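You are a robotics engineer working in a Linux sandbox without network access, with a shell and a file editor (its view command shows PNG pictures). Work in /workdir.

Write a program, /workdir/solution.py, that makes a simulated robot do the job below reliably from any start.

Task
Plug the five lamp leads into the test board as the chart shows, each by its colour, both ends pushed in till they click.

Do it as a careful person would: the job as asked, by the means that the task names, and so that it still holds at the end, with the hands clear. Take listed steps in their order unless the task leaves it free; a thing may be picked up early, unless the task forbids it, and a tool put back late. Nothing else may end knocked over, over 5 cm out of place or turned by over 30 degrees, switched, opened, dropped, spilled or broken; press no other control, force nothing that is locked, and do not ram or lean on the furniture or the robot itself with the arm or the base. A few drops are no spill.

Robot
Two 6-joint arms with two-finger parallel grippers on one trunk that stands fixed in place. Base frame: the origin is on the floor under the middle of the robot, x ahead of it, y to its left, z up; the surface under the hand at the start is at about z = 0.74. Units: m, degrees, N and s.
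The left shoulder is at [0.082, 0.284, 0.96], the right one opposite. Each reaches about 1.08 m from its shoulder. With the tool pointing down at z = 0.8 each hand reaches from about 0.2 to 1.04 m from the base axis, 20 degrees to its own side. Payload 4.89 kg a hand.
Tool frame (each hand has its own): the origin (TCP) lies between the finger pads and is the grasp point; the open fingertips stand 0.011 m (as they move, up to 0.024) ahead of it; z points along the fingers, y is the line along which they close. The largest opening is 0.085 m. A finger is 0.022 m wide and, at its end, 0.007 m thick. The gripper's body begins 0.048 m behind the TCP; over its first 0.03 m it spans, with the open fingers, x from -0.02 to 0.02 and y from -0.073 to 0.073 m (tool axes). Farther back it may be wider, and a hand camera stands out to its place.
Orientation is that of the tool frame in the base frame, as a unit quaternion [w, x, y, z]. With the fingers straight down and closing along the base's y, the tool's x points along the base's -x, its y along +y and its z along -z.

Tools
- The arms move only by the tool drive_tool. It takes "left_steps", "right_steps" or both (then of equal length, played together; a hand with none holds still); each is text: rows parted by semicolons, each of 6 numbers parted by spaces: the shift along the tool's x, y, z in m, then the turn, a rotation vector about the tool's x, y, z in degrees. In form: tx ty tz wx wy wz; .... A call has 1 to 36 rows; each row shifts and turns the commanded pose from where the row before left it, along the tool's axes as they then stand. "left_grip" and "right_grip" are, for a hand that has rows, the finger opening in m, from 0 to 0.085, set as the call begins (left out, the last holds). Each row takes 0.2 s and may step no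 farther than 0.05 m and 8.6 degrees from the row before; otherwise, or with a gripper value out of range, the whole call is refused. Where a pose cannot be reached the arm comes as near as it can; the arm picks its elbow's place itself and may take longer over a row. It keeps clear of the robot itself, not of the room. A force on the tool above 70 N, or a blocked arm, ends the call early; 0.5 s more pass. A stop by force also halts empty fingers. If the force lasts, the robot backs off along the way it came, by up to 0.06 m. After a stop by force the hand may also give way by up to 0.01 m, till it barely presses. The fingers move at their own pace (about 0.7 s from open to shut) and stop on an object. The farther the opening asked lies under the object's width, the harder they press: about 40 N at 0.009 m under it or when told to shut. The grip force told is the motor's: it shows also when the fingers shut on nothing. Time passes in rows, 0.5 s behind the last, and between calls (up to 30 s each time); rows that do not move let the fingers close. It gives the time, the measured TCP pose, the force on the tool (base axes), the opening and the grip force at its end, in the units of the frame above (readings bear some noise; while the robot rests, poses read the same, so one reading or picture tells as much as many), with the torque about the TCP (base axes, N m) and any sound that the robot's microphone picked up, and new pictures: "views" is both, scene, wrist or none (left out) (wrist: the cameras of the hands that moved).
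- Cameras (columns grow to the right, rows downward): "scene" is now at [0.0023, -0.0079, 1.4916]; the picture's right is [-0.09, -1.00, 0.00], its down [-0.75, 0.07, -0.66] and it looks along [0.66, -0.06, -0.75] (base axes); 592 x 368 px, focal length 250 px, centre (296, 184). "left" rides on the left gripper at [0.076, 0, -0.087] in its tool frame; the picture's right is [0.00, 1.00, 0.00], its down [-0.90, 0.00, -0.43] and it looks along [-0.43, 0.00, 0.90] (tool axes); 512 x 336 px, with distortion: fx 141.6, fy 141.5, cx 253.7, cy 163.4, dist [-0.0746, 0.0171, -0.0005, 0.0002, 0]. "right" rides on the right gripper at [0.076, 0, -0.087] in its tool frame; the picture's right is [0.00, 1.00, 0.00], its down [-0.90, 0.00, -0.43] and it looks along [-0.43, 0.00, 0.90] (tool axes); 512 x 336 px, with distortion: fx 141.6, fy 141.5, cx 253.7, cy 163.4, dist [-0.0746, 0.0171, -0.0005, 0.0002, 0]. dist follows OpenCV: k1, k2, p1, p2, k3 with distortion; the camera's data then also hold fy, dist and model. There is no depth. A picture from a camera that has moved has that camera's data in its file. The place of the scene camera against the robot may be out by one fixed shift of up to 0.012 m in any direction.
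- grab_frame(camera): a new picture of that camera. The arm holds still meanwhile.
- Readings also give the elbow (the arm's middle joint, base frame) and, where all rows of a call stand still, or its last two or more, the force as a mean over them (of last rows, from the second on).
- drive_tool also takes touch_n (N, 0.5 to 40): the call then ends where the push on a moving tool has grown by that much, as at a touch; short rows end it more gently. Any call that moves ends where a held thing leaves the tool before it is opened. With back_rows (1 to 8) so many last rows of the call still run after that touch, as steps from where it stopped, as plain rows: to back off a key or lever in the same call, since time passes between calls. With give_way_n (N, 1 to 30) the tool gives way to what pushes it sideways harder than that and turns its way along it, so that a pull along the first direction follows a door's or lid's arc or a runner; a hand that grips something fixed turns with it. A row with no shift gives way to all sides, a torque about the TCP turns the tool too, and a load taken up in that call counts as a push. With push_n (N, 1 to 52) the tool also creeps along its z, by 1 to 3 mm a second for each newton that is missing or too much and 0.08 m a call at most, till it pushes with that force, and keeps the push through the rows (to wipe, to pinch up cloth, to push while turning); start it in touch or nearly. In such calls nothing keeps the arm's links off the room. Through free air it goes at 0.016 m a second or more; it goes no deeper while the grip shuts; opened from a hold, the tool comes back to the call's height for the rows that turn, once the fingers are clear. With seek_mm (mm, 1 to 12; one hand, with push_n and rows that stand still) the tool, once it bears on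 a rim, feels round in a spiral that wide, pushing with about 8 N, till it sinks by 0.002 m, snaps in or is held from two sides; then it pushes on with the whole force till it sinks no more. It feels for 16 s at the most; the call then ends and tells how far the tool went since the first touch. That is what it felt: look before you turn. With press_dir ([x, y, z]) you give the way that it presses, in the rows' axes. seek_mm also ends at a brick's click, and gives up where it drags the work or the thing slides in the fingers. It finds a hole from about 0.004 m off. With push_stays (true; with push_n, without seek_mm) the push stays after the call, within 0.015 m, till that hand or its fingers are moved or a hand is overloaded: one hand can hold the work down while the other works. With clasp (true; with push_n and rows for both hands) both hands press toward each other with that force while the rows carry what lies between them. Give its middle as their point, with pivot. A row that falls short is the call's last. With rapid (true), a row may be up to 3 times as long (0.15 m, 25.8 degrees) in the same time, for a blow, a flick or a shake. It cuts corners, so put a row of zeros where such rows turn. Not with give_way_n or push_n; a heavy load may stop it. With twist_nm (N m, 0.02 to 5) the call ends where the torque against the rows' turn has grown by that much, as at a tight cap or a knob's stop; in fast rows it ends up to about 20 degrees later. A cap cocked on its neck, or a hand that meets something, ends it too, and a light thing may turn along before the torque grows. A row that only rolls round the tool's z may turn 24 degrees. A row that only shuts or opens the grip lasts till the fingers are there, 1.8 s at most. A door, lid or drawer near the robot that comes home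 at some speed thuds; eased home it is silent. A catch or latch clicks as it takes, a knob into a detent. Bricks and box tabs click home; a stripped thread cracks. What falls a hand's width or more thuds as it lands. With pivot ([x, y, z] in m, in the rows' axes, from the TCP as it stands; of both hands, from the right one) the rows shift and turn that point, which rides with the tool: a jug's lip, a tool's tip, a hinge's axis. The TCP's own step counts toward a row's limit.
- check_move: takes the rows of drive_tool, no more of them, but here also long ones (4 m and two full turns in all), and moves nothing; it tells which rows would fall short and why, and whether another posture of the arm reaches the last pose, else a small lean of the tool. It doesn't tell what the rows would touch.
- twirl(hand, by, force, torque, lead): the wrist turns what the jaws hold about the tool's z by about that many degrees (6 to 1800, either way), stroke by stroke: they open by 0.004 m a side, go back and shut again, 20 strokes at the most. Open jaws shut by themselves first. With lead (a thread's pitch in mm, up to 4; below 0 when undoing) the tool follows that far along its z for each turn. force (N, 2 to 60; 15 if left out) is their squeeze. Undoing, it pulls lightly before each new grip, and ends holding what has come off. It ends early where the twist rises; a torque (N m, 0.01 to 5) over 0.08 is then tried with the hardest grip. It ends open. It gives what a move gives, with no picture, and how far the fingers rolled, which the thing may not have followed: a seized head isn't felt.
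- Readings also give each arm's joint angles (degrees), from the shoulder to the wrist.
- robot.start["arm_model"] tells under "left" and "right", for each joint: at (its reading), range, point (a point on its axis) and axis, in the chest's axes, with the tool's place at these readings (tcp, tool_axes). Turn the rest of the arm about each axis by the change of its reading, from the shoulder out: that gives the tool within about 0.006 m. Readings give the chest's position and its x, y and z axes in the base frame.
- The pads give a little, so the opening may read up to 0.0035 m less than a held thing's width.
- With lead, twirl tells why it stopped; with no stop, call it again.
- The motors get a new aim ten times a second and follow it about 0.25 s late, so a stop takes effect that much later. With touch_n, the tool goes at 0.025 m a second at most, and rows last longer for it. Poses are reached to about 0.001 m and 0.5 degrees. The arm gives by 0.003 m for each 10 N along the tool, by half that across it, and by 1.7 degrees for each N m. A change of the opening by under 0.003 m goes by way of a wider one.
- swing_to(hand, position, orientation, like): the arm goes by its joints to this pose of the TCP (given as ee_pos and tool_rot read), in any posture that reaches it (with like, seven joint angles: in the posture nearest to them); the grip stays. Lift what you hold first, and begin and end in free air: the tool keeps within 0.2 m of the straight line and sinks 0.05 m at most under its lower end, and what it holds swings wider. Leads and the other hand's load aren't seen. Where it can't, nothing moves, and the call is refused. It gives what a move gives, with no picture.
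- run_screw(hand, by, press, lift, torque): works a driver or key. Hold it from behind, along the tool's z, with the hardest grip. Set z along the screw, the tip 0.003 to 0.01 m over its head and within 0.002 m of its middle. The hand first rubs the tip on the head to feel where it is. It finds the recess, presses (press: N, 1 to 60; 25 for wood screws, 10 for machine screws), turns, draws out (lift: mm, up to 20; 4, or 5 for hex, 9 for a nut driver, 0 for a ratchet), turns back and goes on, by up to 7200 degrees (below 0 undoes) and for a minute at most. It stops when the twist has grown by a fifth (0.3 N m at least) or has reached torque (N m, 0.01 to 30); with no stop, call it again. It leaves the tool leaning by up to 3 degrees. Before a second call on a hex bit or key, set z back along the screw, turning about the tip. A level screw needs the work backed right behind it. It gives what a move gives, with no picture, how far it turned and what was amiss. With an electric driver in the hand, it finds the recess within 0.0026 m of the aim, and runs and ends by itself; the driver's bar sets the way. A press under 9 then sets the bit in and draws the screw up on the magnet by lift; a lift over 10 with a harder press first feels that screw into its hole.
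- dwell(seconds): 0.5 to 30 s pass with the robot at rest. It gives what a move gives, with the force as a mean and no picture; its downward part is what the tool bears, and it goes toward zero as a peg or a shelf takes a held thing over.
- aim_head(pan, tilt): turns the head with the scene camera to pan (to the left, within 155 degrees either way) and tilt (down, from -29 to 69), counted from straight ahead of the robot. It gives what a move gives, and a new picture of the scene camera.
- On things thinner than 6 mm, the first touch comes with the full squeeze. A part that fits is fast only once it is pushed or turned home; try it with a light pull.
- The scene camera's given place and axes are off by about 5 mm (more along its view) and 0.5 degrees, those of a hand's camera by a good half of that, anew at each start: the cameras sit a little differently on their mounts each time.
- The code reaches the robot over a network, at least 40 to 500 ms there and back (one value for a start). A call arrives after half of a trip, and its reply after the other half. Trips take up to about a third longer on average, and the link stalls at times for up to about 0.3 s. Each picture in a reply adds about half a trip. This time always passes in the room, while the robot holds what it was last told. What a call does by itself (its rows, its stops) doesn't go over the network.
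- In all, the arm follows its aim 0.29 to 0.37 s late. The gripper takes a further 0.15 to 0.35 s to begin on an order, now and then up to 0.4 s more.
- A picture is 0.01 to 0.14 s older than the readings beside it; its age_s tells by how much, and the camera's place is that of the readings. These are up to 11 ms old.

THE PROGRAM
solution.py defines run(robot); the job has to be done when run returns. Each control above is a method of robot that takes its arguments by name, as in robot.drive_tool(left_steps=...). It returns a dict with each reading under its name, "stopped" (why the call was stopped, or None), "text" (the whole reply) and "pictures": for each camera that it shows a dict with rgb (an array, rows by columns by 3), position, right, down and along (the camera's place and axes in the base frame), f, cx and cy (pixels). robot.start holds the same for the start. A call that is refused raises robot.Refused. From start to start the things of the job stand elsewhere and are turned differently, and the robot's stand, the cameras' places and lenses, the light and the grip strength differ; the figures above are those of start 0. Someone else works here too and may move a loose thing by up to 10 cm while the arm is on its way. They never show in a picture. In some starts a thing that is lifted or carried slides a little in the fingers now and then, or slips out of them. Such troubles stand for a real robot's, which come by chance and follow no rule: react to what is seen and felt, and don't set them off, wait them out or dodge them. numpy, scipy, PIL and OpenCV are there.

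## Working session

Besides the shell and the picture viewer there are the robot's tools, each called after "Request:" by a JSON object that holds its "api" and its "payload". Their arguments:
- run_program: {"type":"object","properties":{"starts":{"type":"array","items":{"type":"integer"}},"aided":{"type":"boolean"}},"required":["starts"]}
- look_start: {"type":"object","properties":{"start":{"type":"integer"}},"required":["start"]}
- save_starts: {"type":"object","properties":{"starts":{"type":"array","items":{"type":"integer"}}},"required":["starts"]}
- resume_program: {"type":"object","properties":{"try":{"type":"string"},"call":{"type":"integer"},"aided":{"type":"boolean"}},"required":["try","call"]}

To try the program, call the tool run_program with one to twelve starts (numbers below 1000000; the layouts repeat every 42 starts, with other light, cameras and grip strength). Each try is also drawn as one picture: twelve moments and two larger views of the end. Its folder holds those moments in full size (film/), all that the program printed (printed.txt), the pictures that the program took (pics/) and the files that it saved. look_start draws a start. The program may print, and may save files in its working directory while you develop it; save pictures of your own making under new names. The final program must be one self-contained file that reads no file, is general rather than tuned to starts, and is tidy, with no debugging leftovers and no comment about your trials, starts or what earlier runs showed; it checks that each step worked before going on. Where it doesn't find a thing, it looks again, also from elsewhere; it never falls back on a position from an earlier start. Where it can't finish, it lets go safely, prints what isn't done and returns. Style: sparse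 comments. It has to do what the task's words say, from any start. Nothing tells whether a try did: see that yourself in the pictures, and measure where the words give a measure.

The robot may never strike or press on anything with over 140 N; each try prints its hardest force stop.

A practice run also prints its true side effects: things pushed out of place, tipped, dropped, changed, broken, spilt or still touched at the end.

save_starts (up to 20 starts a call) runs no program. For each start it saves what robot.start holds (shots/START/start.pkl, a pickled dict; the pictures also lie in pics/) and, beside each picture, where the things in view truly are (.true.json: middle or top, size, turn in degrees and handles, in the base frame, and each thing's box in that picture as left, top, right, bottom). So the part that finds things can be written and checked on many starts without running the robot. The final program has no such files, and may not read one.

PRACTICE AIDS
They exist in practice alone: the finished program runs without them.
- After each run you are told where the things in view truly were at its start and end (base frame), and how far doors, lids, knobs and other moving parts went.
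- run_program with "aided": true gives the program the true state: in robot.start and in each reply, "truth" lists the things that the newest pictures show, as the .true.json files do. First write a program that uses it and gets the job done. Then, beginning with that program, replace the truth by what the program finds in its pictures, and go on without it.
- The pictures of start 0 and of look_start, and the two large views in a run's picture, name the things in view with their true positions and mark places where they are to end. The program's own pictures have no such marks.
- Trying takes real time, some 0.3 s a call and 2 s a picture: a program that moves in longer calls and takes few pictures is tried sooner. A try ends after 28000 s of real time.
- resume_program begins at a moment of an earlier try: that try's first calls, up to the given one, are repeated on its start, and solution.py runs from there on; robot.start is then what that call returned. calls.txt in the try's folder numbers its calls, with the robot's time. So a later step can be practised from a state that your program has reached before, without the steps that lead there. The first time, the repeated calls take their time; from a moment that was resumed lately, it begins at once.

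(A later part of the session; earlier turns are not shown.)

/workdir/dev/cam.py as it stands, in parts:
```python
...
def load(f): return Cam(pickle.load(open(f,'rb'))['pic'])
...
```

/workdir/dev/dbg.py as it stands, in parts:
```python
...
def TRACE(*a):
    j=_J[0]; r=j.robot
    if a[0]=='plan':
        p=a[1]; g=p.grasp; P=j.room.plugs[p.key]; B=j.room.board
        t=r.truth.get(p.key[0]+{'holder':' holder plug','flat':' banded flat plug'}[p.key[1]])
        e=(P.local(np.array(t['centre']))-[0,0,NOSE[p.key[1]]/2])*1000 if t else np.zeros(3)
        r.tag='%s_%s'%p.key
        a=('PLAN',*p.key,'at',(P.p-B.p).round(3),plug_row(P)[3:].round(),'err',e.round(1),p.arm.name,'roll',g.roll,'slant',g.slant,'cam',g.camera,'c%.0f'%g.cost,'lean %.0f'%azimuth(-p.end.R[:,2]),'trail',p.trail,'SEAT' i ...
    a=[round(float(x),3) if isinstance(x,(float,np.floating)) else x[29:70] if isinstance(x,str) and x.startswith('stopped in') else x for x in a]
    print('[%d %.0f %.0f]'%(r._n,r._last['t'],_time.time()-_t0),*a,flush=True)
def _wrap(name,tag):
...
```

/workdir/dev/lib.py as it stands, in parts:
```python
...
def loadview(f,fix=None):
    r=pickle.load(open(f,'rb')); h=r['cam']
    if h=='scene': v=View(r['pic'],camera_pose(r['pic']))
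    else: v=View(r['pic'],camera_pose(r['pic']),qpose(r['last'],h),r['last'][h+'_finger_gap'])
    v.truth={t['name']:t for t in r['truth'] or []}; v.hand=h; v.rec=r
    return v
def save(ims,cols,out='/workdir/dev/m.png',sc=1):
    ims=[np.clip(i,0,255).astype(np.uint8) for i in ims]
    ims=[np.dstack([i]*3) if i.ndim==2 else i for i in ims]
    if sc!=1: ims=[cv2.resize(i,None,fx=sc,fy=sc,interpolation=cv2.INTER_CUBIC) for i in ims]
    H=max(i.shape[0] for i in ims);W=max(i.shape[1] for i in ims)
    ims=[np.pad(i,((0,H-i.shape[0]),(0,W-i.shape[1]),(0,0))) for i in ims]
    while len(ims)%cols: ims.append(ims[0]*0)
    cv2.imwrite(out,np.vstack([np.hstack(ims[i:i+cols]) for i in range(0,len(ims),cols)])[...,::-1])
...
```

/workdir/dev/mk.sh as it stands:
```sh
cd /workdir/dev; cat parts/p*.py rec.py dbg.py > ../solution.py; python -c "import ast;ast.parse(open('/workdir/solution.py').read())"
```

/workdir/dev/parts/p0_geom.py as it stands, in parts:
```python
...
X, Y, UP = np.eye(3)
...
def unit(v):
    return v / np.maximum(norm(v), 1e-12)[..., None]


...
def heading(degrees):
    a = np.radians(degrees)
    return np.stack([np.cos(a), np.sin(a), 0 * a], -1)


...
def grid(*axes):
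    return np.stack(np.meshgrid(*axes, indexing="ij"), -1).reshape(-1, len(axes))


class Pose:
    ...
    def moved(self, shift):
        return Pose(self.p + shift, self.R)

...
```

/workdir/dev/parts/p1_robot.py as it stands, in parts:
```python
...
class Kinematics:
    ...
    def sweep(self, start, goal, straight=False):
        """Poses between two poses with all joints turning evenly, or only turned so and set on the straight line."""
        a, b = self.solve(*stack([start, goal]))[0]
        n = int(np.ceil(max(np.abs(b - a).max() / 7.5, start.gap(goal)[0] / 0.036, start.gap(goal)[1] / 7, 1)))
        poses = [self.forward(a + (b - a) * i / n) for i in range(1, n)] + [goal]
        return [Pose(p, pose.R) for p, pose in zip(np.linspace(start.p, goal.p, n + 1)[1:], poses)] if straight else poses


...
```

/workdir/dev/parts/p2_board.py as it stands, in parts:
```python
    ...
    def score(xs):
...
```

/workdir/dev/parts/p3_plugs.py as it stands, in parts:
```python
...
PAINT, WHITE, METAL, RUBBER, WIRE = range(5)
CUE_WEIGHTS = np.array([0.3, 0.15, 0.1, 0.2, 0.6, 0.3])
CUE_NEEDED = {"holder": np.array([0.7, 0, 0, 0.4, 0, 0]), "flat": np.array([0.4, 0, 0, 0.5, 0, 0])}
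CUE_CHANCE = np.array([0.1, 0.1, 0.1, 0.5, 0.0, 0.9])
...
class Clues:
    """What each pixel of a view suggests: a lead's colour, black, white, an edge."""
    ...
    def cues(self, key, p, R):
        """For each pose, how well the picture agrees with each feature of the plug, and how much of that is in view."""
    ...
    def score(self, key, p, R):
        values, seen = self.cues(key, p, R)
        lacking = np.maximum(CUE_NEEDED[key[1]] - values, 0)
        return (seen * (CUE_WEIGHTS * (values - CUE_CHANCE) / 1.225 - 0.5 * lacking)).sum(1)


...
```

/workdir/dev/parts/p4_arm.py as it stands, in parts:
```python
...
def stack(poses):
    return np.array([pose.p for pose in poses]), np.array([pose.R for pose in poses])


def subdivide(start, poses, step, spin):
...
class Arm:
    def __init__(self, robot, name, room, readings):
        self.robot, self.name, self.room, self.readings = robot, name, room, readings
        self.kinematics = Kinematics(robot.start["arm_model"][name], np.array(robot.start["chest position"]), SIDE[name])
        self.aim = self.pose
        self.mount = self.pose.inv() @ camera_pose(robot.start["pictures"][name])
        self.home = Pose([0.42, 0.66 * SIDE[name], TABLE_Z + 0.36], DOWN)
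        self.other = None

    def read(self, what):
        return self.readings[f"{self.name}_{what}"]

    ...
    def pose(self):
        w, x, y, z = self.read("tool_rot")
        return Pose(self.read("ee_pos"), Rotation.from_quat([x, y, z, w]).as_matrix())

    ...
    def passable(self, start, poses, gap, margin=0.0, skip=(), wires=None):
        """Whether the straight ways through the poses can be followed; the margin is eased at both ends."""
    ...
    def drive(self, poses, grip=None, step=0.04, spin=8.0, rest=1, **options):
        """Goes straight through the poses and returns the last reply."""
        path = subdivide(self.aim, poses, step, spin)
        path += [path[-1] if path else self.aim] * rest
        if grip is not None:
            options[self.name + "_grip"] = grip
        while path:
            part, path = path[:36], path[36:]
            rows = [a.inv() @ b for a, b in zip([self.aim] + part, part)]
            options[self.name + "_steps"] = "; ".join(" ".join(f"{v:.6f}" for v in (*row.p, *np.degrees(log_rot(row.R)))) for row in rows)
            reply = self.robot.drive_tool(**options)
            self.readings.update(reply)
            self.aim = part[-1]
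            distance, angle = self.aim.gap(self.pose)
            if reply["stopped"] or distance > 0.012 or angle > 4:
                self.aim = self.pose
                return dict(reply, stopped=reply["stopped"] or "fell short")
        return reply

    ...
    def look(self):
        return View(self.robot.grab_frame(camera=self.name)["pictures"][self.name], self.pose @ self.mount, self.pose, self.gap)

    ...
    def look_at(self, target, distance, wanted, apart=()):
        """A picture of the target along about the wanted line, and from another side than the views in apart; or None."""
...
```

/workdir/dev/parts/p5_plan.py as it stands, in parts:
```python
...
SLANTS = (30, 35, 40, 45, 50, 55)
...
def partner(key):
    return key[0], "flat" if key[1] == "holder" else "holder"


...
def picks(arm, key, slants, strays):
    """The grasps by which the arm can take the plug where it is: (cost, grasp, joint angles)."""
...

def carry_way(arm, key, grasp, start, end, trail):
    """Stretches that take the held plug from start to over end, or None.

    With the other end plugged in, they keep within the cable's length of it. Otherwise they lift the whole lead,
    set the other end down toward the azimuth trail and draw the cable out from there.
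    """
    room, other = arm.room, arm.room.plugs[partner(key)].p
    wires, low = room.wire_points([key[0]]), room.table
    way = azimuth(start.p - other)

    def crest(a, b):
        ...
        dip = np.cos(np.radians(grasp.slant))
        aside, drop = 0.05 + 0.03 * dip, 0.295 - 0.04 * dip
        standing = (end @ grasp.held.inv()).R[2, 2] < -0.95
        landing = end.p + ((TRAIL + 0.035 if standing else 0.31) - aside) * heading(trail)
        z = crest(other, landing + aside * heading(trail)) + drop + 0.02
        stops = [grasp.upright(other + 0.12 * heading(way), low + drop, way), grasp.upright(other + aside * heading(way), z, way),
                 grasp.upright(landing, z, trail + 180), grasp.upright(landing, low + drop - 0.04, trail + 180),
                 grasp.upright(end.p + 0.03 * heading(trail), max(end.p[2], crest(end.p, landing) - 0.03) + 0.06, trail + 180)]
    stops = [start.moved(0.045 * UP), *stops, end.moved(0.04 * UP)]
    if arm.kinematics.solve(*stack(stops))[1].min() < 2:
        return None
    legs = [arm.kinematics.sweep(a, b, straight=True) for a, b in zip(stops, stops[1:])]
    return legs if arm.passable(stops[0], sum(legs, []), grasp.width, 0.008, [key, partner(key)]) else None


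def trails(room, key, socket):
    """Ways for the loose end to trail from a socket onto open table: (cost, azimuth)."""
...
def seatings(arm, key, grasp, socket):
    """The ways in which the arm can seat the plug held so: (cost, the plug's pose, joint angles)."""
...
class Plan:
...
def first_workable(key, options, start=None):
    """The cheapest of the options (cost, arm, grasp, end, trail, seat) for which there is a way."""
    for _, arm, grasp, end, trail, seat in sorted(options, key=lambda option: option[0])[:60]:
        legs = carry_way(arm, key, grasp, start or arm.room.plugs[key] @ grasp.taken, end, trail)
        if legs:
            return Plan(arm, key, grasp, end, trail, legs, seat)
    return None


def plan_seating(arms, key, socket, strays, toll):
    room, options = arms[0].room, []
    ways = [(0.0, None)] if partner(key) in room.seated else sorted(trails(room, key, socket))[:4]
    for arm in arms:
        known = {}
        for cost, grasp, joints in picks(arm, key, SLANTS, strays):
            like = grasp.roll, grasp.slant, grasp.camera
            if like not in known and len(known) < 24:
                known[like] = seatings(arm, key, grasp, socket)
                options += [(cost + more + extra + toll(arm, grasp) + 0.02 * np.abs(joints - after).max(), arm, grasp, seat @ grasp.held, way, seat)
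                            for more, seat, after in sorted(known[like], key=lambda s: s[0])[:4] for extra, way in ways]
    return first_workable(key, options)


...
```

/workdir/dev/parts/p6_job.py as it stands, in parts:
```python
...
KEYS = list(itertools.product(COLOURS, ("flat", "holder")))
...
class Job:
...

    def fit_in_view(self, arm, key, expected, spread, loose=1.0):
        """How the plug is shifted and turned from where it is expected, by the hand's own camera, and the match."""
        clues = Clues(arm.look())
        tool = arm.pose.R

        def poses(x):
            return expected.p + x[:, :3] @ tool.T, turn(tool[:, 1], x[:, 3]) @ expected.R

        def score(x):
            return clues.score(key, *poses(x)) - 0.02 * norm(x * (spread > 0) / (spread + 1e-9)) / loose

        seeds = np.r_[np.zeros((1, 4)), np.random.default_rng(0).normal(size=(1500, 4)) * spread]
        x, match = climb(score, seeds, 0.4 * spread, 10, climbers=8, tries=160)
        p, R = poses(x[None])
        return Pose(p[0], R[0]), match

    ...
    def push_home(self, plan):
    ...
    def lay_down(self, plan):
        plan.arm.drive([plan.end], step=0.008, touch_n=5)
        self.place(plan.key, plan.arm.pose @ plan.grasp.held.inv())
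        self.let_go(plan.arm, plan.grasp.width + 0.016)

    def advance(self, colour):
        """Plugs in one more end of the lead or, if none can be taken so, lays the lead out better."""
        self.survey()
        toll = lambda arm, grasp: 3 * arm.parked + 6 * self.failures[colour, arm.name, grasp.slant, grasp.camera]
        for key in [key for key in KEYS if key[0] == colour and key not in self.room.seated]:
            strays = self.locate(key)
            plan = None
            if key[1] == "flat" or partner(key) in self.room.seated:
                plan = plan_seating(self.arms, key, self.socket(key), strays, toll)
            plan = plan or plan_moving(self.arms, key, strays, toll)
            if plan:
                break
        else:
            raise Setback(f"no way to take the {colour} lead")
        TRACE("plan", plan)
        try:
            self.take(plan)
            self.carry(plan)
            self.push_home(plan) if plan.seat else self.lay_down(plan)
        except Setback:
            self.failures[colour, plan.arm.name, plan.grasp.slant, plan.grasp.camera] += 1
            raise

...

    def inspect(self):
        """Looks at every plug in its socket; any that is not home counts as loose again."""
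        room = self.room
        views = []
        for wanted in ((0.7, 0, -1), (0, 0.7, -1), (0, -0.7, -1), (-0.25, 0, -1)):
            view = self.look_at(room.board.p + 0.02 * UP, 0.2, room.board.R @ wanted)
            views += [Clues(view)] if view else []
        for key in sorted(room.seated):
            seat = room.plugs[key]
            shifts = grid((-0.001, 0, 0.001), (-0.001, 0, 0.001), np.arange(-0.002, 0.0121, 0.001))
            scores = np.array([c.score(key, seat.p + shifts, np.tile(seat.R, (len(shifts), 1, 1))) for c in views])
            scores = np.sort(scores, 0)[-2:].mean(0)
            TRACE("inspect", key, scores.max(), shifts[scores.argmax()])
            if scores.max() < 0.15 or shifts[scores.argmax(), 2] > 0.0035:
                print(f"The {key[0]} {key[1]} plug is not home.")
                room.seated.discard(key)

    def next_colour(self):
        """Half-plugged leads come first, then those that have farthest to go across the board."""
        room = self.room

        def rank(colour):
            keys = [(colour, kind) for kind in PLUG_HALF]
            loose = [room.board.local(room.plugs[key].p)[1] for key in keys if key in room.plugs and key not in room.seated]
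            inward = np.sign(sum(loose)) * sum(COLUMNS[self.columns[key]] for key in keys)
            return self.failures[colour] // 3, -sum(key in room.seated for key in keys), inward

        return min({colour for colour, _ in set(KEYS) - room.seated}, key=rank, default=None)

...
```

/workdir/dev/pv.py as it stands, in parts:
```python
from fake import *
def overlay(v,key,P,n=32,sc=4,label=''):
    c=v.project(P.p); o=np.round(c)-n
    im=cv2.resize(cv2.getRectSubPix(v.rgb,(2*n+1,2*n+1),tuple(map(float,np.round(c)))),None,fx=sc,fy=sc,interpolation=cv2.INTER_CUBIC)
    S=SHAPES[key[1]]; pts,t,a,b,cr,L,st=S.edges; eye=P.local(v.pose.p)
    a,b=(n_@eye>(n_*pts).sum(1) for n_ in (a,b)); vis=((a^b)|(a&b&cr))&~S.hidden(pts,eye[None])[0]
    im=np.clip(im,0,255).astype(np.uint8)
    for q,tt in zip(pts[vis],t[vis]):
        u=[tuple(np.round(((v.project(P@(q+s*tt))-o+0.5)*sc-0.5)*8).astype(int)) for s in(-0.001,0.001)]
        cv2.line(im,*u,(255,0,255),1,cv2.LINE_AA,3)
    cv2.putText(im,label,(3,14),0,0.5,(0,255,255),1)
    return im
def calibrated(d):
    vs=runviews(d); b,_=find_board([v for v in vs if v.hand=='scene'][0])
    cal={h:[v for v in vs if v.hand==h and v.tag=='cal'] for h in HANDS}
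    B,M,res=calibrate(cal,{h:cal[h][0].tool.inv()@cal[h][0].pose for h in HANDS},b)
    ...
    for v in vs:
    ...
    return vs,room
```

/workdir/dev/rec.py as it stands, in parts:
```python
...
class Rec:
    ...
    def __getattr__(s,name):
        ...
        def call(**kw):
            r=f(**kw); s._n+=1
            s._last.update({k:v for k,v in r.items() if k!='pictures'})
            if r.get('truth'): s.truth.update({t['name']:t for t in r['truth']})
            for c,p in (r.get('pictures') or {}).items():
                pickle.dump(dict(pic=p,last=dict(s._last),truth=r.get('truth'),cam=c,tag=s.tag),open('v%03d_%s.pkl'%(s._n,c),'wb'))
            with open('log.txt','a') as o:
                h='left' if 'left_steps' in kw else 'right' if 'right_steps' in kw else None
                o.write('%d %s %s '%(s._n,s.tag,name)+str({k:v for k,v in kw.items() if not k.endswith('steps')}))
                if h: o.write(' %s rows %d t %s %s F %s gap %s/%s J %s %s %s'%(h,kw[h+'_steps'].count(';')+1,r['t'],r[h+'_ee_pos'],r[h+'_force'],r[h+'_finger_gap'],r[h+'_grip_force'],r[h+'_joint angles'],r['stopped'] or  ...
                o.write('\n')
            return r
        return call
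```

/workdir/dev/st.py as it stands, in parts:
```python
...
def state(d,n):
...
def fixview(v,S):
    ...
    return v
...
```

```bash
cd /workdir/dev; cat > t17.py <<'E'
from st import *
room,arms,sock,S=state('013_start20',97)
key=('red','flat')
arm=arms[1]
print(arm.kinematics.limits)
c,g,_=picks(arm,key,SLANTS,np.zeros((0,3)))[0]
s=seatings(arm,key,g,sock(key))[0]
solve=arm.kinematics.solve
def spy(p,R):
    r=solve(p,R)
    if len(p)==7: print(np.c_[p,r[0],r[1]].round(2))
    return r
arm.kinematics.solve=spy
t=time.time()
print(carry_way(arm,key,g,room.plugs[key]@g.taken,s[1]@g.held,100) is None,time.time()-t)
print(carry_way(arm,key,g,room.plugs[key]@g.taken,s[1]@g.held,-110) is None,time.time()-t)
E
python t17.py
```

```text
[[-170.  170.]
 [ -95.  112.]
 [   2.  164.]
 [ -66.  273.]
 [-170.  170.]
 [-175.  175.]]
[[  0.63  -0.24   0.81  -5.54  37.39  90.99 100.99  66.08  38.23  44.08]
 [  0.76  -0.3    1.01  -1.1   30.12  70.69 100.81  90.    22.86  56.69]
 [  0.81  -0.32   1.2   -2.68  43.8   19.24  63.04  90.    21.28   5.24]
 [  0.58   0.2    1.2   40.24  55.33   0.    55.33  90.   -59.76 -14.  ]
 [  0.58   0.2    0.97  40.24  46.88  48.45  95.33  90.   -59.76  34.45]
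 [  0.61   0.05   0.87  29.73  38.62  79.48 118.1   90.   -70.27  65.48]
 [  0.62   0.02   0.85  37.08  45.65 106.97 201.44 119.42  23.25  38.58]]
True 0.0037031173706054688
[[  0.63  -0.24   0.81  -5.54  37.39  90.99 100.99  66.08  38.23  44.08]
 [  0.76  -0.3    1.01  -1.1   30.12  70.69 100.81  90.    22.86  56.69]
 [  0.81  -0.32   1.05  -2.68  36.34  55.87  92.22  90.    21.28  41.87]
 [  0.55  -0.15   1.05  14.66   8.74  94.97 103.71  90.   124.66  50.34]
 [  0.55  -0.15   0.97  14.66  11.99 102.36 114.35  90.   124.66  50.34]
 [  0.61  -0.01   0.9   25.68  31.8   86.14 117.95  90.   135.68  39.32]
 [  0.62   0.02   0.85  37.08  45.65 106.97 201.44 119.42  23.25  38.58]]
False 0.06188535690307617
```

```bash
cd /workdir/dev; cat > t19.py <<'E'
from st import *
S=pickle.load(open('/workdir/runs/013_start20/state865.pkl','rb'))
vs=[fixview(loadview(glob.glob(f'/workdir/runs/013_start20/v{n:03d}_*.pkl')[0]),S) for n in (859,861,863,865)]
cl=[Clues(v) for v in vs]
B=Pose(*S['board'])
ims=[]
for key in KEYS:
    P=Pose(*S['plugs'][key]) 
    shifts = grid((-0.001, 0, 0.001), (-0.001, 0, 0.001), np.arange(-0.002, 0.0121, 0.001))
    sc=np.array([c.score(key, P.p + shifts, np.tile(P.R, (len(shifts), 1, 1))) for c in cl])
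    print(key,sc.max(1), shifts[sc.argmax(1),2])
    if key[1]=='flat':
        c=cl[0].cues(key,P.p[None],P.R[None]); print('    ',c[0].T,c[1].T)
    ims.append(overlay(vs[0],key,P,20,6))
save(ims,5)
E
python t19.py
```

```text
('red', 'flat') [ 0.504  0.059  0.028 -0.093] [-0.001  0.003 -0.002 -0.002]
     [[0.737]
 [0.956]
 [0.936]
 [0.383]
 [0.375]
 [0.952]] [[1.]
 [1.]
 [1.]
 [1.]
 [1.]
 [1.]]
('red', 'holder') [0.305 0.449 0.4   0.336] [ 0.004 -0.002  0.    -0.002]
('yellow', 'flat') [0.426 0.147 0.105 0.228] [ 0.    -0.001 -0.001 -0.001]
     [[0.781]
 [0.972]
 [0.405]
 [0.293]
 [0.383]
 [0.961]] [[1.]
 [1.]
 [1.]
 [1.]
 [1.]
 [1.]]
('yellow', 'holder') [0.24  0.497 0.513 0.557] [-0.002 -0.001  0.004  0.006]
('green', 'flat') [ 0.139 -0.15   0.096  0.026] [-0.001  0.001  0.     0.003]
     [[0.136]
 [0.961]
 [0.283]
 [0.306]
 [0.417]
 [0.985]] [[1.]
 [1.]
 [1.]
 [1.]
 [1.]
 [1.]]
('green', 'holder') [0.546 0.512 0.37  0.38 ] [ 0.003 -0.002 -0.001 -0.002]
('blue', 'flat') [ 0.08   0.089 -0.035 -0.032] [ 0.006 -0.002 -0.001  0.   ]
     [[0.   ]
 [0.   ]
 [0.876]
 [0.   ]
 [0.138]
 [0.791]] [[0.   ]
 [0.   ]
 [1.   ]
 [0.   ]
 [0.122]
 [0.245]]
('blue', 'holder') [0.519 0.292 0.529 0.522] [ 0.    -0.002 -0.002 -0.002]
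('black', 'flat') [0.499 0.363 0.294 0.274] [-0.001  0.005  0.     0.   ]
     [[0.737]
 [0.987]
 [0.953]
 [0.408]
 [0.41 ]
 [0.835]] [[1.]
 [1.]
 [1.]
 [1.]
 [1.]
 [1.]]
('black', 'holder') [0.612 0.359 0.629 0.23 ] [-0.002  0.    -0.002 -0.002]
```

View /workdir/dev/m.png

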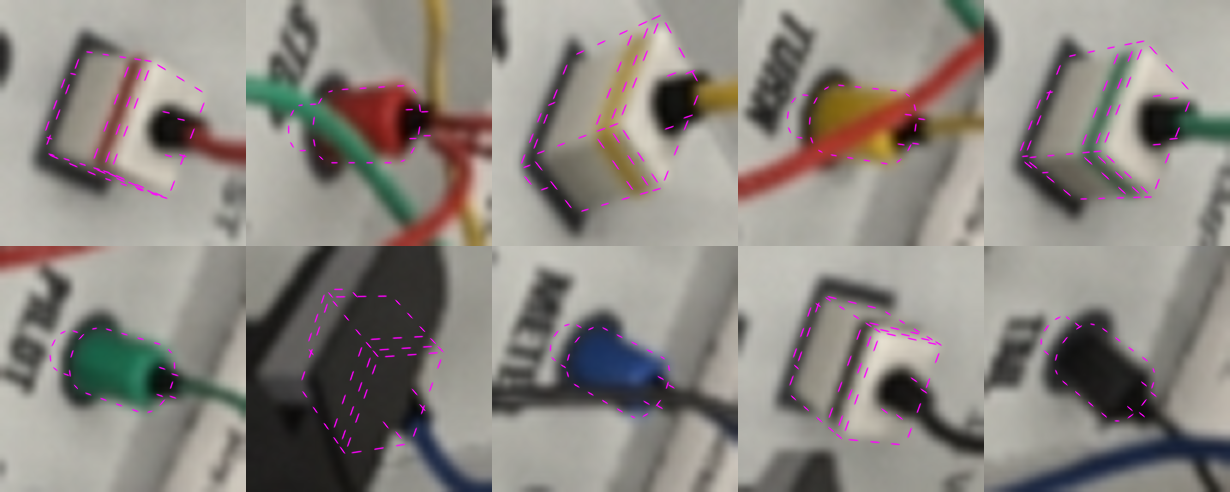

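```bash
cd /workdir/dev; python - <<'E'
import re
def sub(f,a,b,n=1):
    s=open(f).read(); assert s.count(a)>=1,(f,a); open(f,'w').write(s.replace(a,b) if n==0 else s.replace(a,b,n))
sub('parts/p3_plugs.py','''        return (seen * (CUE_WEIGHTS * (values - CUE_CHANCE) / 1.225 - 0.5 * lacking)).sum(1)
''','''        return (seen * (CUE_WEIGHTS * (values - CUE_CHANCE) - 0.5 * lacking)).sum(1)

    def likeness(self, key, p, R):
        """A score for a plug in the hand or in its socket, where shade and the light board spoil some cues."""
        values, seen = self.cues(key, p, R)
        return (seen * (values - CUE_CHANCE)) @ (CUE_WEIGHTS * [1, 1, 1, 0, 1, 0])
''')
sub('parts/p3_plugs.py','CUE_WEIGHTS = np.array([0.3, 0.15, 0.1, 0.2, 0.6, 0.3])','CUE_WEIGHTS = np.array([0.245, 0.122, 0.082, 0.163, 0.49, 0.245])')
sub('parts/p4_arm.py','''            options[self.name + "_grip"] = grip
        while path:''','''            options[self.name + "_grip"] = float(np.clip(grip, 0.0, 0.085))
        second_tries = 2
        while path:''')
sub('parts/p4_arm.py','''                self.aim = self.pose
                return dict(reply, stopped=reply["stopped"] or "fell short")
''','''                self.aim = self.pose
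                if reply["stopped"] or distance > 0.04 or angle > 12 or not second_tries:
                    return dict(reply, stopped=reply["stopped"] or "fell short")
                path = subdivide(self.aim, part[-1:], step, spin) + part[-1:] + path
                second_tries -= 1
''')
sub('parts/p5_plan.py','''def carry_way(arm, key, grasp, start, end, trail):
    """Stretches that take the held plug from start to over end, or None.
''','''def carry_stops(arm, key, grasp, start, end, trail):
    """Poses that take the held plug from start to over end.
''')
sub('parts/p5_plan.py','''    stops = [start.moved(0.045 * UP), *stops, end.moved(0.04 * UP)]
    if arm.kinematics.solve(*stack(stops))[1].min() < 2:
        return None
    legs = [arm.kinematics.sweep(a, b, straight=True) for a, b in zip(stops, stops[1:])]
    return legs if arm.passable(stops[0], sum(legs, []), grasp.width, 0.008, [key, partner(key)]) else None
''','''    return [start.moved(0.045 * UP), *stops, end.moved(0.04 * UP)]
''')
sub('parts/p5_plan.py','''    for _, arm, grasp, end, trail, seat in sorted(options, key=lambda option: option[0])[:60]:
        legs = carry_way(arm, key, grasp, start or arm.room.plugs[key] @ grasp.taken, end, trail)
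        if legs:
            return Plan(arm, key, grasp, end, trail, legs, seat)
    return None
''','''    blocked = 0
    for _, arm, grasp, end, trail, seat in sorted(options, key=lambda option: option[0])[:1500]:
        stops = carry_stops(arm, key, grasp, start or arm.room.plugs[key] @ grasp.taken, end, trail)
        if blocked < 80 and arm.kinematics.solve(*stack(stops))[1].min() > 2:
            legs = [arm.kinematics.sweep(a, b, straight=True) for a, b in zip(stops, stops[1:])]
            if arm.passable(stops[0], sum(legs, []), grasp.width, 0.008, [key, partner(key)]):
                return Plan(arm, key, grasp, end, trail, legs, seat)
            blocked += 1
    return None
''')
sub('parts/p5_plan.py','sorted(trails(room, key, socket))[:4]','sorted(trails(room, key, socket))[:11]')
f='parts/p6_job.py'
sub(f,'''    def fit_in_view(self, arm, key, expected, spread, loose=1.0):
        """How the plug is shifted and turned from where it is expected, by the hand's own camera, and the match."""
        clues = Clues(arm.look())
''','''    def fit_in_view(self, arm, key, expected, spread, loose=1.0):
        """The plug's pose near where it is expected, by the hand's own camera, and the match."""
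        clues = Clues(arm.look())
''')
sub(f,'return clues.score(key, *poses(x)) - 0.02','return clues.likeness(key, *poses(x)) - 0.02')
sub(f,'''            self.push_home(plan) if plan.seat else self.lay_down(plan)
''','''            if plan.seat:
                self.push_home(plan)
            else:
                self.lay_down(plan)
                self.failures[colour] += 1
''')
s=open(f).read()
a=s.index('    def inspect(self):'); b=s.index('    def next_colour')
s=s[:a]+'''    def looks_home(self, key, clues):
        seat = self.room.plugs[key]
        shifts = grid((-0.001, 0, 0.001), (-0.001, 0, 0.001), np.arange(-0.002, 0.0121, 0.001))
        aslant = [c for c in clues if unit(c.view.pose.p - seat.p)[2] < 0.92]
        scores = np.array([c.likeness(key, seat.p + shifts, np.tile(seat.R, (len(shifts), 1, 1))) for c in aslant] + [0 * shifts[:, 0]])
        best = (np.maximum(scores, 0) ** 2).sum(0).argmax()
        TRACE("inspect", key, scores[:-1, best], shifts[best])
        return scores[:, best].max() > 0.25 and shifts[best, 2] < 0.0035

    def inspect(self):
        """Looks at every plug in its socket; any that is not home counts as loose again."""
        room, clues = self.room, []
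        for v in (0.06, -0.06):
            view = self.look_at(room.board @ [0, v, 0.02], 0.19, room.board.R @ [0.9, -4 * v, -1])
            clues += [Clues(view)] if view else []
        for key in sorted(room.seated):
            for way in (-40, 40, 0, None):
                if self.looks_home(key, clues):
                    break
                if way is None:
                    print(f"The {key[0]} {key[1]} plug is not home.")
                    room.seated.discard(key)
                else:
                    view = self.look_at(room.plugs[key].p, 0.15, room.board.R @ heading(way) - UP)
                    clues += [Clues(view)] if view else []

'''+s[b:]
open(f,'w').write(s)
sub('dbg.py',"print('[%d %.0f %.0f]'%(r._n,r._last['t'],_time.time()-_t0)","print('[%d %.0f %.0f %.0f]'%(r._n,r._last['t'],_time.time()-_t0,_time.process_time())")
sub('rec.py',"                o.write('\\n')","                if 'short' in r.get('text',''): o.write(' TEXT '+r['text'][:300].replace('\\n',' '))\n                o.write('\\n')")
E
sed -i 's/^def run(robot):\n    _run/&/' dbg.py
cat >> dbg.py <<'E'
import builtins as _b
def print(*a,**k):
    with open('trace.txt','a') as o: _b.print(*a,file=o)
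    if not (isinstance(a[0],str) and a[0].startswith('[')): _b.print(*a)
E
sh mk.sh; (nohup top -b -d 60 -n 40 -w 150 | grep -E "^top|python|Cpu" > /tmp/top.log 2>&1 &)
```

```text
(no output)
```

Request:
{"api": "run_program", "payload": {"starts": [0,5,14,39], "aided": true}}

```text
start 0: the program ran to its end; ended at 1209 s after 363 calls; force stops 0; side effects: none; picture: runs/014_start0/film.png
truly, at the start (base frame, m): red lamp lead middle [0.69, -0.351, 0.744]; red holder plug middle [0.832, -0.3, 0.75], turned -70.0 degrees; red banded flat plug middle [0.549, -0.402, 0.747], turned -70.0 degrees; yellow lamp lead middle [0.638, 0.183, 0.744]; yellow holder plug middle [0.776, 0.121, 0.75], turned -114.0 degrees; yellow banded flat plug middle [0.501, 0.245, 0.747], turned -114.0 degrees; green lamp lead middle [0.69, 0.379, 0.744]; green holder plug middle [0.841, 0.381, 0.75], turned -89.0 degrees; green banded flat plug middle [0.541, 0.376, 0.747], turned -89.0 degrees; blue lamp lead middle [0.626, -0.226, 0.744]; blue holder plug middle [0.775, -0.197, 0.75], turned -79.0 degrees; blue banded flat plug middle [0.479, -0.254, 0.747], turned -79.0 degrees; black lamp lead middle [0.712, 0.309, 0.744]; black holder plug middle [0.862, 0.326, 0.75], turned -83.0 degrees; black banded flat plug middle [0.563, 0.291, 0.747], turned -83.0 degrees; dust boot middle [0.67, 0.62, 0.755], turned -90.0 degrees
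truly, at the end (base frame, m): red lamp lead middle [0.666, 0.013, 0.824]; red holder plug middle [0.69, 0.089, 0.787], turned -46.0 degrees; red banded flat plug middle [0.586, -0.03, 0.787], turned -90.0 degrees; yellow lamp lead middle [0.646, 0.055, 0.863]; yellow holder plug middle [0.69, 0.029, 0.786], turned -60.0 degrees; yellow banded flat plug middle [0.586, 0.09, 0.787], turned -90.0 degrees; green lamp lead middle [0.643, -0.011, 0.861]; green holder plug middle [0.69, -0.03, 0.786], turned -83.0 degrees; green banded flat plug middle [0.586, 0.03, 0.787], turned -89.0 degrees; blue lamp lead middle [0.652, -0.114, 0.817]; blue holder plug middle [0.691, -0.09, 0.787], turned 164.0 degrees; blue banded flat plug middle [0.587, -0.15, 0.787], turned -90.0 degrees; black lamp lead middle [0.662, -0.107, 0.812]; black holder plug middle [0.69, -0.15, 0.787], turned -45.0 degrees; black banded flat plug middle [0.586, -0.09, 0.787], turned -90.0 degrees; lamp holder middle [0.56, 0.63, 0.76], turned -90.0 degrees
Setback: the blue holder plug has slid too far in the fingers.
Setback: the blue holder plug has slid too far in the fingers.
Setback: the blue holder plug is not where it was.
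All five leads are plugged in.
real 1979 cpu 136

start 5: the program ran to its end; ended at 2662 s after 927 calls; force stops 0; side effects: none; picture: runs/014_start5/film.png
truly, at the start (base frame, m): red lamp lead middle [0.817, -0.364, 0.744]; red holder plug middle [0.967, -0.371, 0.75], turned -93.0 degrees; red banded flat plug middle [0.667, -0.356, 0.747], turned -93.0 degrees; yellow lamp lead middle [0.876, 0.195, 0.744]; yellow holder plug middle [1.024, 0.223, 0.75], turned -79.0 degrees; yellow banded flat plug middle [0.729, 0.167, 0.747], turned -79.0 degrees; green lamp lead middle [0.747, 0.302, 0.751]; green holder plug middle [0.899, 0.309, 0.75], turned -87.0 degrees; green banded flat plug middle [0.599, 0.293, 0.748], turned -87.0 degrees; blue lamp lead middle [0.901, -0.328, 0.744]; blue holder plug middle [1.044, -0.375, 0.75], turned -108.0 degrees; blue banded flat plug middle [0.758, -0.283, 0.747], turned -108.0 degrees; black lamp lead middle [0.806, 0.278, 0.744]; black holder plug middle [0.956, 0.257, 0.75], turned -98.0 degrees; black banded flat plug middle [0.658, 0.298, 0.747], turned -98.0 degrees
truly, at the end (base frame, m): red lamp lead middle [0.806, -0.009, 0.818]; red holder plug middle [0.84, 0.04, 0.786], turned 95.0 degrees; red banded flat plug middle [0.736, -0.08, 0.787], turned -91.0 degrees; yellow lamp lead middle [0.765, 0.151, 0.786]; yellow holder plug middle [0.783, 0.22, 0.752], turned -163.0 degrees; yellow banded flat plug middle [0.736, 0.043, 0.79], turned -90.0 degrees; green lamp lead middle [0.727, 0.061, 0.817]; green holder plug middle [0.669, 0.174, 0.754], turned -151.0 degrees; green banded flat plug middle [0.736, -0.02, 0.787], turned 91.0 degrees; blue lamp lead middle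 [0.901, -0.328, 0.744]; blue holder plug middle [1.044, -0.375, 0.75], turned -108.0 degrees; blue banded flat plug middle [0.758, -0.282, 0.747], turned -107.0 degrees; black lamp lead middle [0.784, -0.14, 0.841]; black holder plug middle [0.84, -0.2, 0.786], turned -140.0 degrees; black banded flat plug middle [0.736, -0.139, 0.788], turned 89.0 degrees
Setback: the black flat plug has slid too far in the fingers.
Setback: the grip on the green flat plug is 26 mm wide.
Setback: the grip on the green flat plug is 27 mm wide.
Setback: no way to take the blue lead.
Setback: no way to take the blue lead.
Setback: no way to take the blue lead.
Setback: the grip on the green flat plug is 27 mm wide.
Setback: the grip on the green flat plug is 27 mm wide.
Setback: the grip on the green flat plug is 27 mm wide.
Setback: no way to take the blue lead.
Setback: no way to take the blue lead.
Setback: no way to take the blue lead.
Setback: no way to take the blue lead.
Setback: no way to take the blue lead.
Setback: no way to take the blue lead.
Setback: no way to take the blue lead.
Setback: no way to take the blue lead.
Setback: no way to take the blue lead.
Not plugged in: yellow holder plug, green holder plug, blue flat plug, blue holder plug.
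real 3661 cpu 484

start 14: the program ran to its end; ended at 1162 s after 348 calls; force stops 0; side effects: none; picture: runs/014_start14/film.png
truly, at the start (base frame, m): red lamp lead middle [0.638, -0.207, 0.744]; red holder plug middle [0.784, -0.244, 0.75], turned -104.0 degrees; red banded flat plug middle [0.492, -0.171, 0.747], turned -104.0 degrees; yellow lamp lead middle [0.55, 0.215, 0.744]; yellow holder plug middle [0.699, 0.242, 0.75], turned -80.0 degrees; yellow banded flat plug middle [0.403, 0.189, 0.747], turned -80.0 degrees; green lamp lead middle [0.579, 0.424, 0.744]; green holder plug middle [0.728, 0.405, 0.75], turned -97.0 degrees; green banded flat plug middle [0.43, 0.443, 0.747], turned -97.0 degrees; blue lamp lead middle [0.576, -0.148, 0.747]; blue holder plug middle [0.725, -0.136, 0.75], turned -89.0 degrees; blue banded flat plug middle [0.424, -0.139, 0.747], turned -89.0 degrees; black lamp lead middle [0.583, 0.346, 0.744]; black holder plug middle [0.732, 0.323, 0.75], turned -99.0 degrees; black banded flat plug middle [0.435, 0.37, 0.747], turned -99.0 degrees; wiring chart middle [0.876, 0.078, 0.873], turned -88.0 degrees
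truly, at the end (base frame, m): red lamp lead middle [0.621, 0.066, 0.834]; red holder plug middle [0.641, 0.14, 0.787], turned -48.0 degrees; red banded flat plug middle [0.537, 0.02, 0.79], turned -90.0 degrees; yellow lamp lead middle [0.591, 0.143, 0.837]; yellow holder plug middle [0.64, 0.08, 0.786], turned -118.0 degrees; yellow banded flat plug middle [0.536, 0.14, 0.787], turned -89.0 degrees; green lamp lead middle [0.603, 0.059, 0.857]; green holder plug middle [0.64, 0.02, 0.786], turned -177.0 degrees; green banded flat plug middle [0.536, 0.08, 0.787], turned -90.0 degrees; blue lamp lead middle [0.603, -0.084, 0.864]; blue holder plug middle [0.639, -0.04, 0.787], turned -43.0 degrees; blue banded flat plug middle [0.536, -0.1, 0.787], turned -90.0 degrees; black lamp lead middle [0.601, -0.072, 0.86]; black holder plug middle [0.64, -0.1, 0.786], turned -43.0 degrees; black banded flat plug middle [0.536, -0.04, 0.787], turned -90.0 degrees; lamp holder middle [0.51, 0.68, 0.76], turned -90.0 degrees
Setback: the right arm was stopped: stopped in row 9 (right hand): the held thing left the tool; the commanded pose is now the measured one.
Setback: the green holder plug has slid too far in the fingers.
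All five leads are plugged in.
real 1751 cpu 145

start 39: the program ran to its end; ended at 889 s after 289 calls; force stops 0; side effects: none; picture: runs/014_start39/film.png
truly, at the start (base frame, m): red lamp lead middle [0.643, -0.376, 0.744]; red holder plug middle [0.787, -0.334, 0.75], turned -74.0 degrees; red banded flat plug middle [0.499, -0.419, 0.747], turned -74.0 degrees; yellow lamp lead middle [0.588, 0.193, 0.744]; yellow holder plug middle [0.738, 0.207, 0.75], turned -85.0 degrees; yellow banded flat plug middle [0.438, 0.179, 0.747], turned -85.0 degrees; green lamp lead middle [0.699, 0.36, 0.752]; green holder plug middle [0.849, 0.337, 0.75], turned -97.0 degrees; green banded flat plug middle [0.551, 0.376, 0.747], turned -97.0 degrees; blue lamp lead middle [0.585, -0.26, 0.744]; blue holder plug middle [0.729, -0.304, 0.75], turned -107.0 degrees; blue banded flat plug middle [0.441, -0.215, 0.747], turned -107.0 degrees; black lamp lead middle [0.556, 0.334, 0.744]; black holder plug middle [0.706, 0.354, 0.75], turned -83.0 degrees; black banded flat plug middle [0.407, 0.315, 0.747], turned -83.0 degrees; wiring chart middle [0.881, -0.049, 0.873], turned -89.0 degrees
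truly, at the end (base frame, m): red lamp lead middle [0.622, 0.017, 0.835]; red holder plug middle [0.641, 0.09, 0.787], turned -45.0 degrees; red banded flat plug middle [0.537, -0.03, 0.79], turned -90.0 degrees; yellow lamp lead middle [0.59, 0.067, 0.863]; yellow holder plug middle [0.64, 0.03, 0.786], turned -128.0 degrees; yellow banded flat plug middle [0.536, 0.09, 0.787], turned -89.0 degrees; green lamp lead middle [0.597, 0.007, 0.864]; green holder plug middle [0.64, -0.031, 0.787], turned -93.0 degrees; green banded flat plug middle [0.536, 0.03, 0.787], turned -90.0 degrees; blue lamp lead middle [0.602, -0.128, 0.861]; blue holder plug middle [0.641, -0.09, 0.787], turned -13.0 degrees; blue banded flat plug middle [0.536, -0.15, 0.787], turned -90.0 degrees; black lamp lead middle [0.601, -0.121, 0.858]; black holder plug middle [0.64, -0.15, 0.786], turned -46.0 degrees; black banded flat plug middle [0.536, -0.09, 0.787], turned -91.0 degrees; lamp holder middle [0.51, 0.63, 0.76], turned -90.0 degrees
All five leads are plugged in.
real 1462 cpu 118
```

```bash
cd /workdir/runs; for s in 14 39; do echo == $s; cut -c1-200 014_start$s/trace.txt | grep -v -E "\] (hover|gap)"; done; sed -n 1,12p /tmp/top.log
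```

```text
== 14
[40 133 170 42] PLAN black flat at [-0.141  0.349 -0.033] [ 171.    1. -360.] err [-0.3  0.8 -0.7] left roll 0 slant 35 cam 1 c0 lean -180 trail -100.0 SEAT
[53 180 248 43] in hand ('black', 'flat') 0.642 [-0.0006  0.      0.0002] 2.107
[56 189 264 43] push snap [-0.0009 -0.0003 -0.0017]  it sank and bears again, or is held from
[64 209 296 51] PLAN black holder at [-0.007 -0.238 -0.03 ] [-123.    1.   -0.] err [ 0.1 -0.3 -0.6] right roll 0 slant 50 cam 1 c0 lean -45 trail None SEAT
[75 247 358 52] in hand ('black', 'holder') 0.672 [ 0.0011 -0.      0.0036] 0.201
[78 257 377 52] push snap [ 0.0001  0.     -0.0004] : it sank and bears again, or is held fro
[86 279 411 61] PLAN red flat at [-0.083 -0.191 -0.033] [ 165.    0. -360.] err [-0.3 -0.8 -0.4] right roll 0 slant 55 cam 1 c10 lean -180 trail 100.0 SEAT
Setback: the right arm was stopped: stopped in row 9 (right hand): the held thing left the tool; the commanded pose is now the measured one.
[103 331 480 74] PLAN red flat at [-0.081 -0.193 -0.033] [ 163.   -0. -360.] err [-0.2  0.2 -0.9] right roll 0 slant 75 cam 1 c10 lean -20 trail 340.238 MOVE [-0.09 -0.28 -0.  ]
[124 391 573 83] PLAN red flat at [-0.1   -0.279 -0.031] [ 160.    9. -360.] err [-0.2 -0.2 -0.9] right roll 0 slant 35 cam 1 c0 lean -180 trail 100.0 SEAT
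[138 441 649 84] in hand ('red', 'flat') 0.621 [0. 0. 0.] 0.872
[141 451 662 84] push snap [-0.0017  0.0005 -0.0019] : it sank and bears again, or is held fro
[149 471 688 92] PLAN red holder at [-0.033  0.204 -0.024] [120.  29.   0.] err [ 0.2 -0.6 -0.5] left roll 0 slant 35 cam 1 c0 lean 45 trail None SEAT
[160 508 744 93] in hand ('red', 'holder') 0.603 [-0.0009  0.      0.0002] 3.557
[163 518 763 93] push snap [ 0.0019 -0.     -0.0004]  it sank and bears again, or is held from
[171 537 791 101] PLAN green flat at [-0.146  0.423 -0.033] [ 172.    2. -360.] err [-0.4 -0.2 -1. ] left roll 0 slant 35 cam 1 c0 lean -180 trail 100.0 SEAT
[184 579 858 102] in hand ('green', 'flat') 0.605 [-0.0008  0.     -0.0001] 3.319
[187 590 878 102] push snap [ 0.0011  0.0002 -0.0011]  it sank and bears again, or is held from
[195 608 905 109] PLAN green holder at [-0.003  0.252 -0.028] [119.  13.   0.] err [ 0.4 -0.4 -0.7] left roll 0 slant 35 cam 1 c0 lean -60 trail None SEAT
[208 668 1022 111] in hand ('green', 'holder') 0.526 [-0.0028 -0.      0.0033] 12.502
Setback: the green holder plug has slid too far in the fingers.
[225 735 1147 118] PLAN green holder at [-0.047  0.206 -0.03 ] [163.   1.   0.] err [-0.2 -0.3 -0.4] left roll 15 slant 50 cam -1 c9 lean 45 trail None SEAT
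[236 778 1215 119] in hand ('green', 'holder') 0.356 [ 0.0018  0.0005 -0.0008] 5.21
[239 788 1236 119] push snap [ 0.0016  0.0012 -0.0008]  it sank and bears again, or is held from
[247 812 1269 126] PLAN yellow flat at [-0.173  0.169 -0.033] [-171.    0.   -0.] err [-0.1  0.2 -1.3] left roll 0 slant 45 cam 1 c0 lean -180 trail 90.0 SEAT
[260 850 1313 127] in hand ('yellow', 'flat') 0.651 [-0.0013 -0.      0.0001] 5.885
[263 864 1332 127] push snap [ 0.0029 -0.     -0.0016]  it sank and bears again, or is held from
[271 880 1350 131] PLAN yellow holder at [ 0.003  0.31  -0.028] [116.   5.   0.] err [-1.5 -0.2  0. ] left roll 0 slant 40 cam 1 c0 lean 15 trail None SEAT
[286 952 1471 132] in hand ('yellow', 'holder') 0.473 [ 0.0003 -0.      0.0005] 4.608
[289 961 1494 132] push snap [ 0.0028  0.0007 -0.0003]  it sank and bears again, or is held from
[297 984 1525 137] PLAN blue flat at [-0.152 -0.159 -0.033] [ 180.    1. -360.] err [-0.4  0.1 -1.3] right roll 0 slant 50 cam 1 c0 lean -180 trail -100.0 SEAT
[310 1024 1579 138] in hand ('blue', 'flat') 0.582 [-0.0002  0.     -0.0009] 2.369
[313 1033 1590 138] push snap [-0.0018  0.0007 -0.0017] : it sank and bears again, or is held fro
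[321 1050 1609 142] PLAN blue holder at [-0.044 -0.31  -0.029] [-141.    8. -360.] err [ 0.1 -0.8 -0.6] right roll 0 slant 35 cam -1 c3 lean 0 trail None SEAT
[332 1094 1671 143] in hand ('blue', 'holder') 0.494 [-0.0002 -0.      0.0003] 9.837
[335 1109 1691 143] push None [-0.0029 -0.      0.0023] : it sank and bears again, or is held fro
[336 1127 1721 143] push again snap [-0.0014  0.0004 -0.0014] : it sank and bears again, or is held fro
[343 1148 1740 144] inspect ('black', 'flat') [0.5365 0.5574] [ 0.     0.    -0.002]
[343 1148 1740 144] inspect ('black', 'holder') [0.6161 0.6205] [ 0.     0.    -0.002]
[343 1148 1740 144] inspect ('blue', 'flat') [0.4958 0.4525] [-0.001  0.001 -0.001]
[343 1148 1740 144] inspect ('blue', 'holder') [0.5207 0.5167] [-0.001  0.     0.001]
[343 1148 1740 144] inspect ('green', 'flat') [0.3279 0.2578] [ 0.     0.    -0.001]
[343 1148 1740 144] inspect ('green', 'holder') [0.2752 0.3936] [-0.001 -0.001  0.001]
[343 1148 1740 144] inspect ('red', 'flat') [0.4894 0.4192] [0.001 0.001 0.002]
[343 1148 1741 144] inspect ('red', 'holder') [0.4449 0.4582] [ 0.001  0.    -0.001]
[343 1148 1741 144] inspect ('yellow', 'flat') [0.2442] [-0.001  0.    -0.002]
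[345 1153 1746 145] inspect ('yellow', 'flat') [0.1317 0.5939] [ 0.001  0.001 -0.001]
[345 1153 1746 145] inspect ('yellow', 'holder') [0.2965 0.3611 0.4108] [ 0.001  0.001 -0.001]
All five leads are plugged in.
real 1751 cpu 145
== 39
[41 126 167 42] PLAN black flat at [-0.169  0.345 -0.033] [-174.   -0.   -0.] err [-0.1  0.1 -0.6] left roll 0 slant 35 cam 1 c0 lean -180 trail -100.0 SEAT
[55 170 245 43] in hand ('black', 'flat') 0.633 [-0.0015 -0.     -0.0014] 1.459
[58 180 263 43] push snap [ 0.0026 -0.     -0.0017]  it sank and bears again, or is held from
[66 198 292 50] PLAN black holder at [-0.032 -0.23  -0.029] [-138.    7. -360.] err [-0.  -0.6 -1.1] right roll 0 slant 45 cam 1 c0 lean -45 trail None SEAT
[77 233 349 50] in hand ('black', 'holder') 0.703 [ 0.0015  0.     -0.0016] 1.04
[80 242 366 50] push snap [ 0.0004 -0.0005 -0.0005] : it sank and bears again, or is held fro
[88 259 395 58] PLAN red flat at [-0.077 -0.388 -0.033] [-164.    2.   -0.] err [-0.3 -0.4 -0.9] right roll 0 slant 35 cam 1 c0 lean -180 trail 100.0 SEAT
[101 304 479 59] in hand ('red', 'flat') 0.642 [-0.0002 -0.     -0.0001] 0.335
[104 312 495 59] push snap [-0.0025  0.0001 -0.0011] : it sank and bears again, or is held fro
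[112 330 524 69] PLAN red holder at [-0.058  0.216 -0.025] [110.  24.   0.] err [ 0.3  0.1 -1. ] left roll 0 slant 35 cam 1 c0 lean 45 trail None SEAT
[123 366 585 70] in hand ('red', 'holder') 0.62 [-0.0008  0.      0.0011] 7.602
[126 389 626 70] push snap [ 0.0001 -0.0006 -0.001 ]  it sank and bears again, or is held from
[136 414 659 80] PLAN green flat at [-0.021  0.406 -0.032] [ 179.    0. -360.] err [-0.6  0.1 -0.4] left roll 0 slant 35 cam 1 c0 lean -180 trail 90.0 SEAT
[149 451 715 81] in hand ('green', 'flat') 0.612 [-0.0004 -0.      0.0009] 4.134
[152 461 733 81] push snap [ 0.0014 -0.0005 -0.0014]  it sank and bears again, or is held from
[160 479 760 89] PLAN green holder at [-0.036  0.258 -0.03 ] [125.  -0.  -0.] err [ 0.5  0.4 -0.8] left roll 0 slant 55 cam -1 c3 lean 45 trail None SEAT
[171 519 833 90] in hand ('green', 'holder') 0.313 [-0.0011  0.     -0.0036] 16.597
[174 532 868 90] push snap [ 0.0005 -0.0004  0.0012]  it sank and bears again, or is held from
[182 555 899 96] PLAN yellow flat at [-0.135  0.207 -0.033] [ 176.    0. -360.] err [-0.1  0.4 -0.4] left roll 0 slant 55 cam 1 c14 lean -180 trail 90.0 SEAT
[195 590 960 97] in hand ('yellow', 'flat') 0.566 [-0.0008 -0.     -0.0001] 4.601
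[198 599 978 97] push snap [-0.0017 -0.0004 -0.0031]  it sank and bears again, or is held from
[206 614 1001 103] PLAN yellow holder at [ 0.018  0.306 -0.026] [110.  17.   0.] err [-0.7 -0.6 -0.4] left roll 0 slant 35 cam -1 c3 lean 0 trail None SEAT
[217 654 1072 104] in hand ('yellow', 'holder') 0.474 [-0.0014 -0.      0.0009] 4.177
[220 662 1092 104] push None [0.0016 0.0001 0.0005]  it sank and bears again, or is held from
[221 679 1144 104] push again None [0.0016 0.     0.0004] None
[223 681 1151 104] in hand ('yellow', 'holder') 0.486 [-0.002   0.      0.0014] 1.027
[226 689 1169 104] push snap [ 0.0006 -0.0002 -0.0025]  it sank and bears again, or is held from
[234 713 1207 109] PLAN blue flat at [-0.135 -0.186 -0.032] [ 161.    1. -360.] err [-0.7 -0.  -0.5] right roll 0 slant 45 cam 1 c10 lean -180 trail -100.0 SEAT
[247 746 1256 111] in hand ('blue', 'flat') 0.62 [-0.0013 -0.     -0.0012] 7.075
[250 759 1277 111] push snap [-0.0004 -0.0001 -0.0019] : it sank and bears again, or is held fro
[258 774 1293 115] PLAN blue holder at [-0.017 -0.296 -0.03 ] [-129.    3.   -0.] err [-0.2 -0.1  0. ] right roll 0 slant 40 cam 1 c0 lean -15 trail None SEAT
[273 841 1397 116] in hand ('blue', 'holder') 0.583 [-0.0004 -0.     -0.0004] 4.158
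[276 852 1415 116] push None [ 0.0038 -0.0007 -0.0008] : it sank and bears again, or is held fro
[277 859 1424 116] push again snap [ 0.0034 -0.0007 -0.0019] : it sank and bears again, or is held fro
[283 872 1443 117] inspect ('black', 'flat') [0.5656 0.6054] [ 0.001  0.001 -0.002]
[283 872 1443 117] inspect ('black', 'holder') [0.6064 0.5215] [ 0.001 -0.001 -0.002]
[283 872 1443 117] inspect ('blue', 'flat') [0.5608 0.5737] [ 0.001 -0.001 -0.002]
[283 872 1443 117] inspect ('blue', 'holder') [0.5457 0.5411] [0.001 0.    0.003]
[283 872 1443 117] inspect ('green', 'flat') [0.304  0.3835] [ 0.001  0.    -0.002]
[283 872 1443 117] inspect ('green', 'holder') [0.3561 0.3634] [ 0.    -0.001  0.002]
[283 872 1443 117] inspect ('red', 'flat') [0.5073 0.5236] [0.001 0.001 0.002]
[283 872 1443 117] inspect ('red', 'holder') [0.5702 0.4565] [0.001 0.    0.   ]
[283 872 1443 117] inspect ('yellow', 'flat') [0.1536] [-0.001  0.    -0.002]
[286 882 1454 118] inspect ('yellow', 'flat') [0.1397 0.6077] [ 0.     0.    -0.002]
[286 882 1454 118] inspect ('yellow', 'holder') [0.5167 0.3915 0.3321] [ 0.001  0.    -0.001]
All five leads are plugged in.
real 1462 cpu 118
top - 18:46:48 up  2:00,  0 users,  load average: 0.01, 0.08, 0.08
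%Cpu(s):  4.8 us,  2.4 sy,  0.0 ni, 92.9 id,  0.0 wa,  0.0 hi,  0.0 si,  0.0 st 
  496 root      20   0   19968  14352   5596 S   0.0   0.4   1:11.75 python3.13
top - 18:47:48 up  2:01,  0 users,  load average: 0.00, 0.07, 0.08
%Cpu(s):  0.3 us,  0.2 sy,  0.0 ni, 99.4 id,  0.0 wa,  0.0 hi,  0.0 si,  0.0 st 
  496 root      20   0   19968  14352   5596 S   1.0   0.4   1:12.36 python3.13
top - 18:48:48 up  2:02,  0 users,  load average: 0.00, 0.05, 0.07
%Cpu(s):  1.9 us,  0.5 sy,  0.0 ni, 97.5 id,  0.1 wa,  0.0 hi,  0.0 si,  0.0 st 
 2085 agent     20   0  428404 105028  52508 S   2.7   2.6   0:01.60 python3.13
  496 root      20   0   19968  14352   5596 S   1.0   0.4   1:12.98 python3.13
 2097 agent     20   0  284340  66076  34704 R   0.5   1.6   0:00.29 python3.13
 2081 agent     20   0   18552  14704   8788 S   0.1   0.4   0:00.09 python3.13
```

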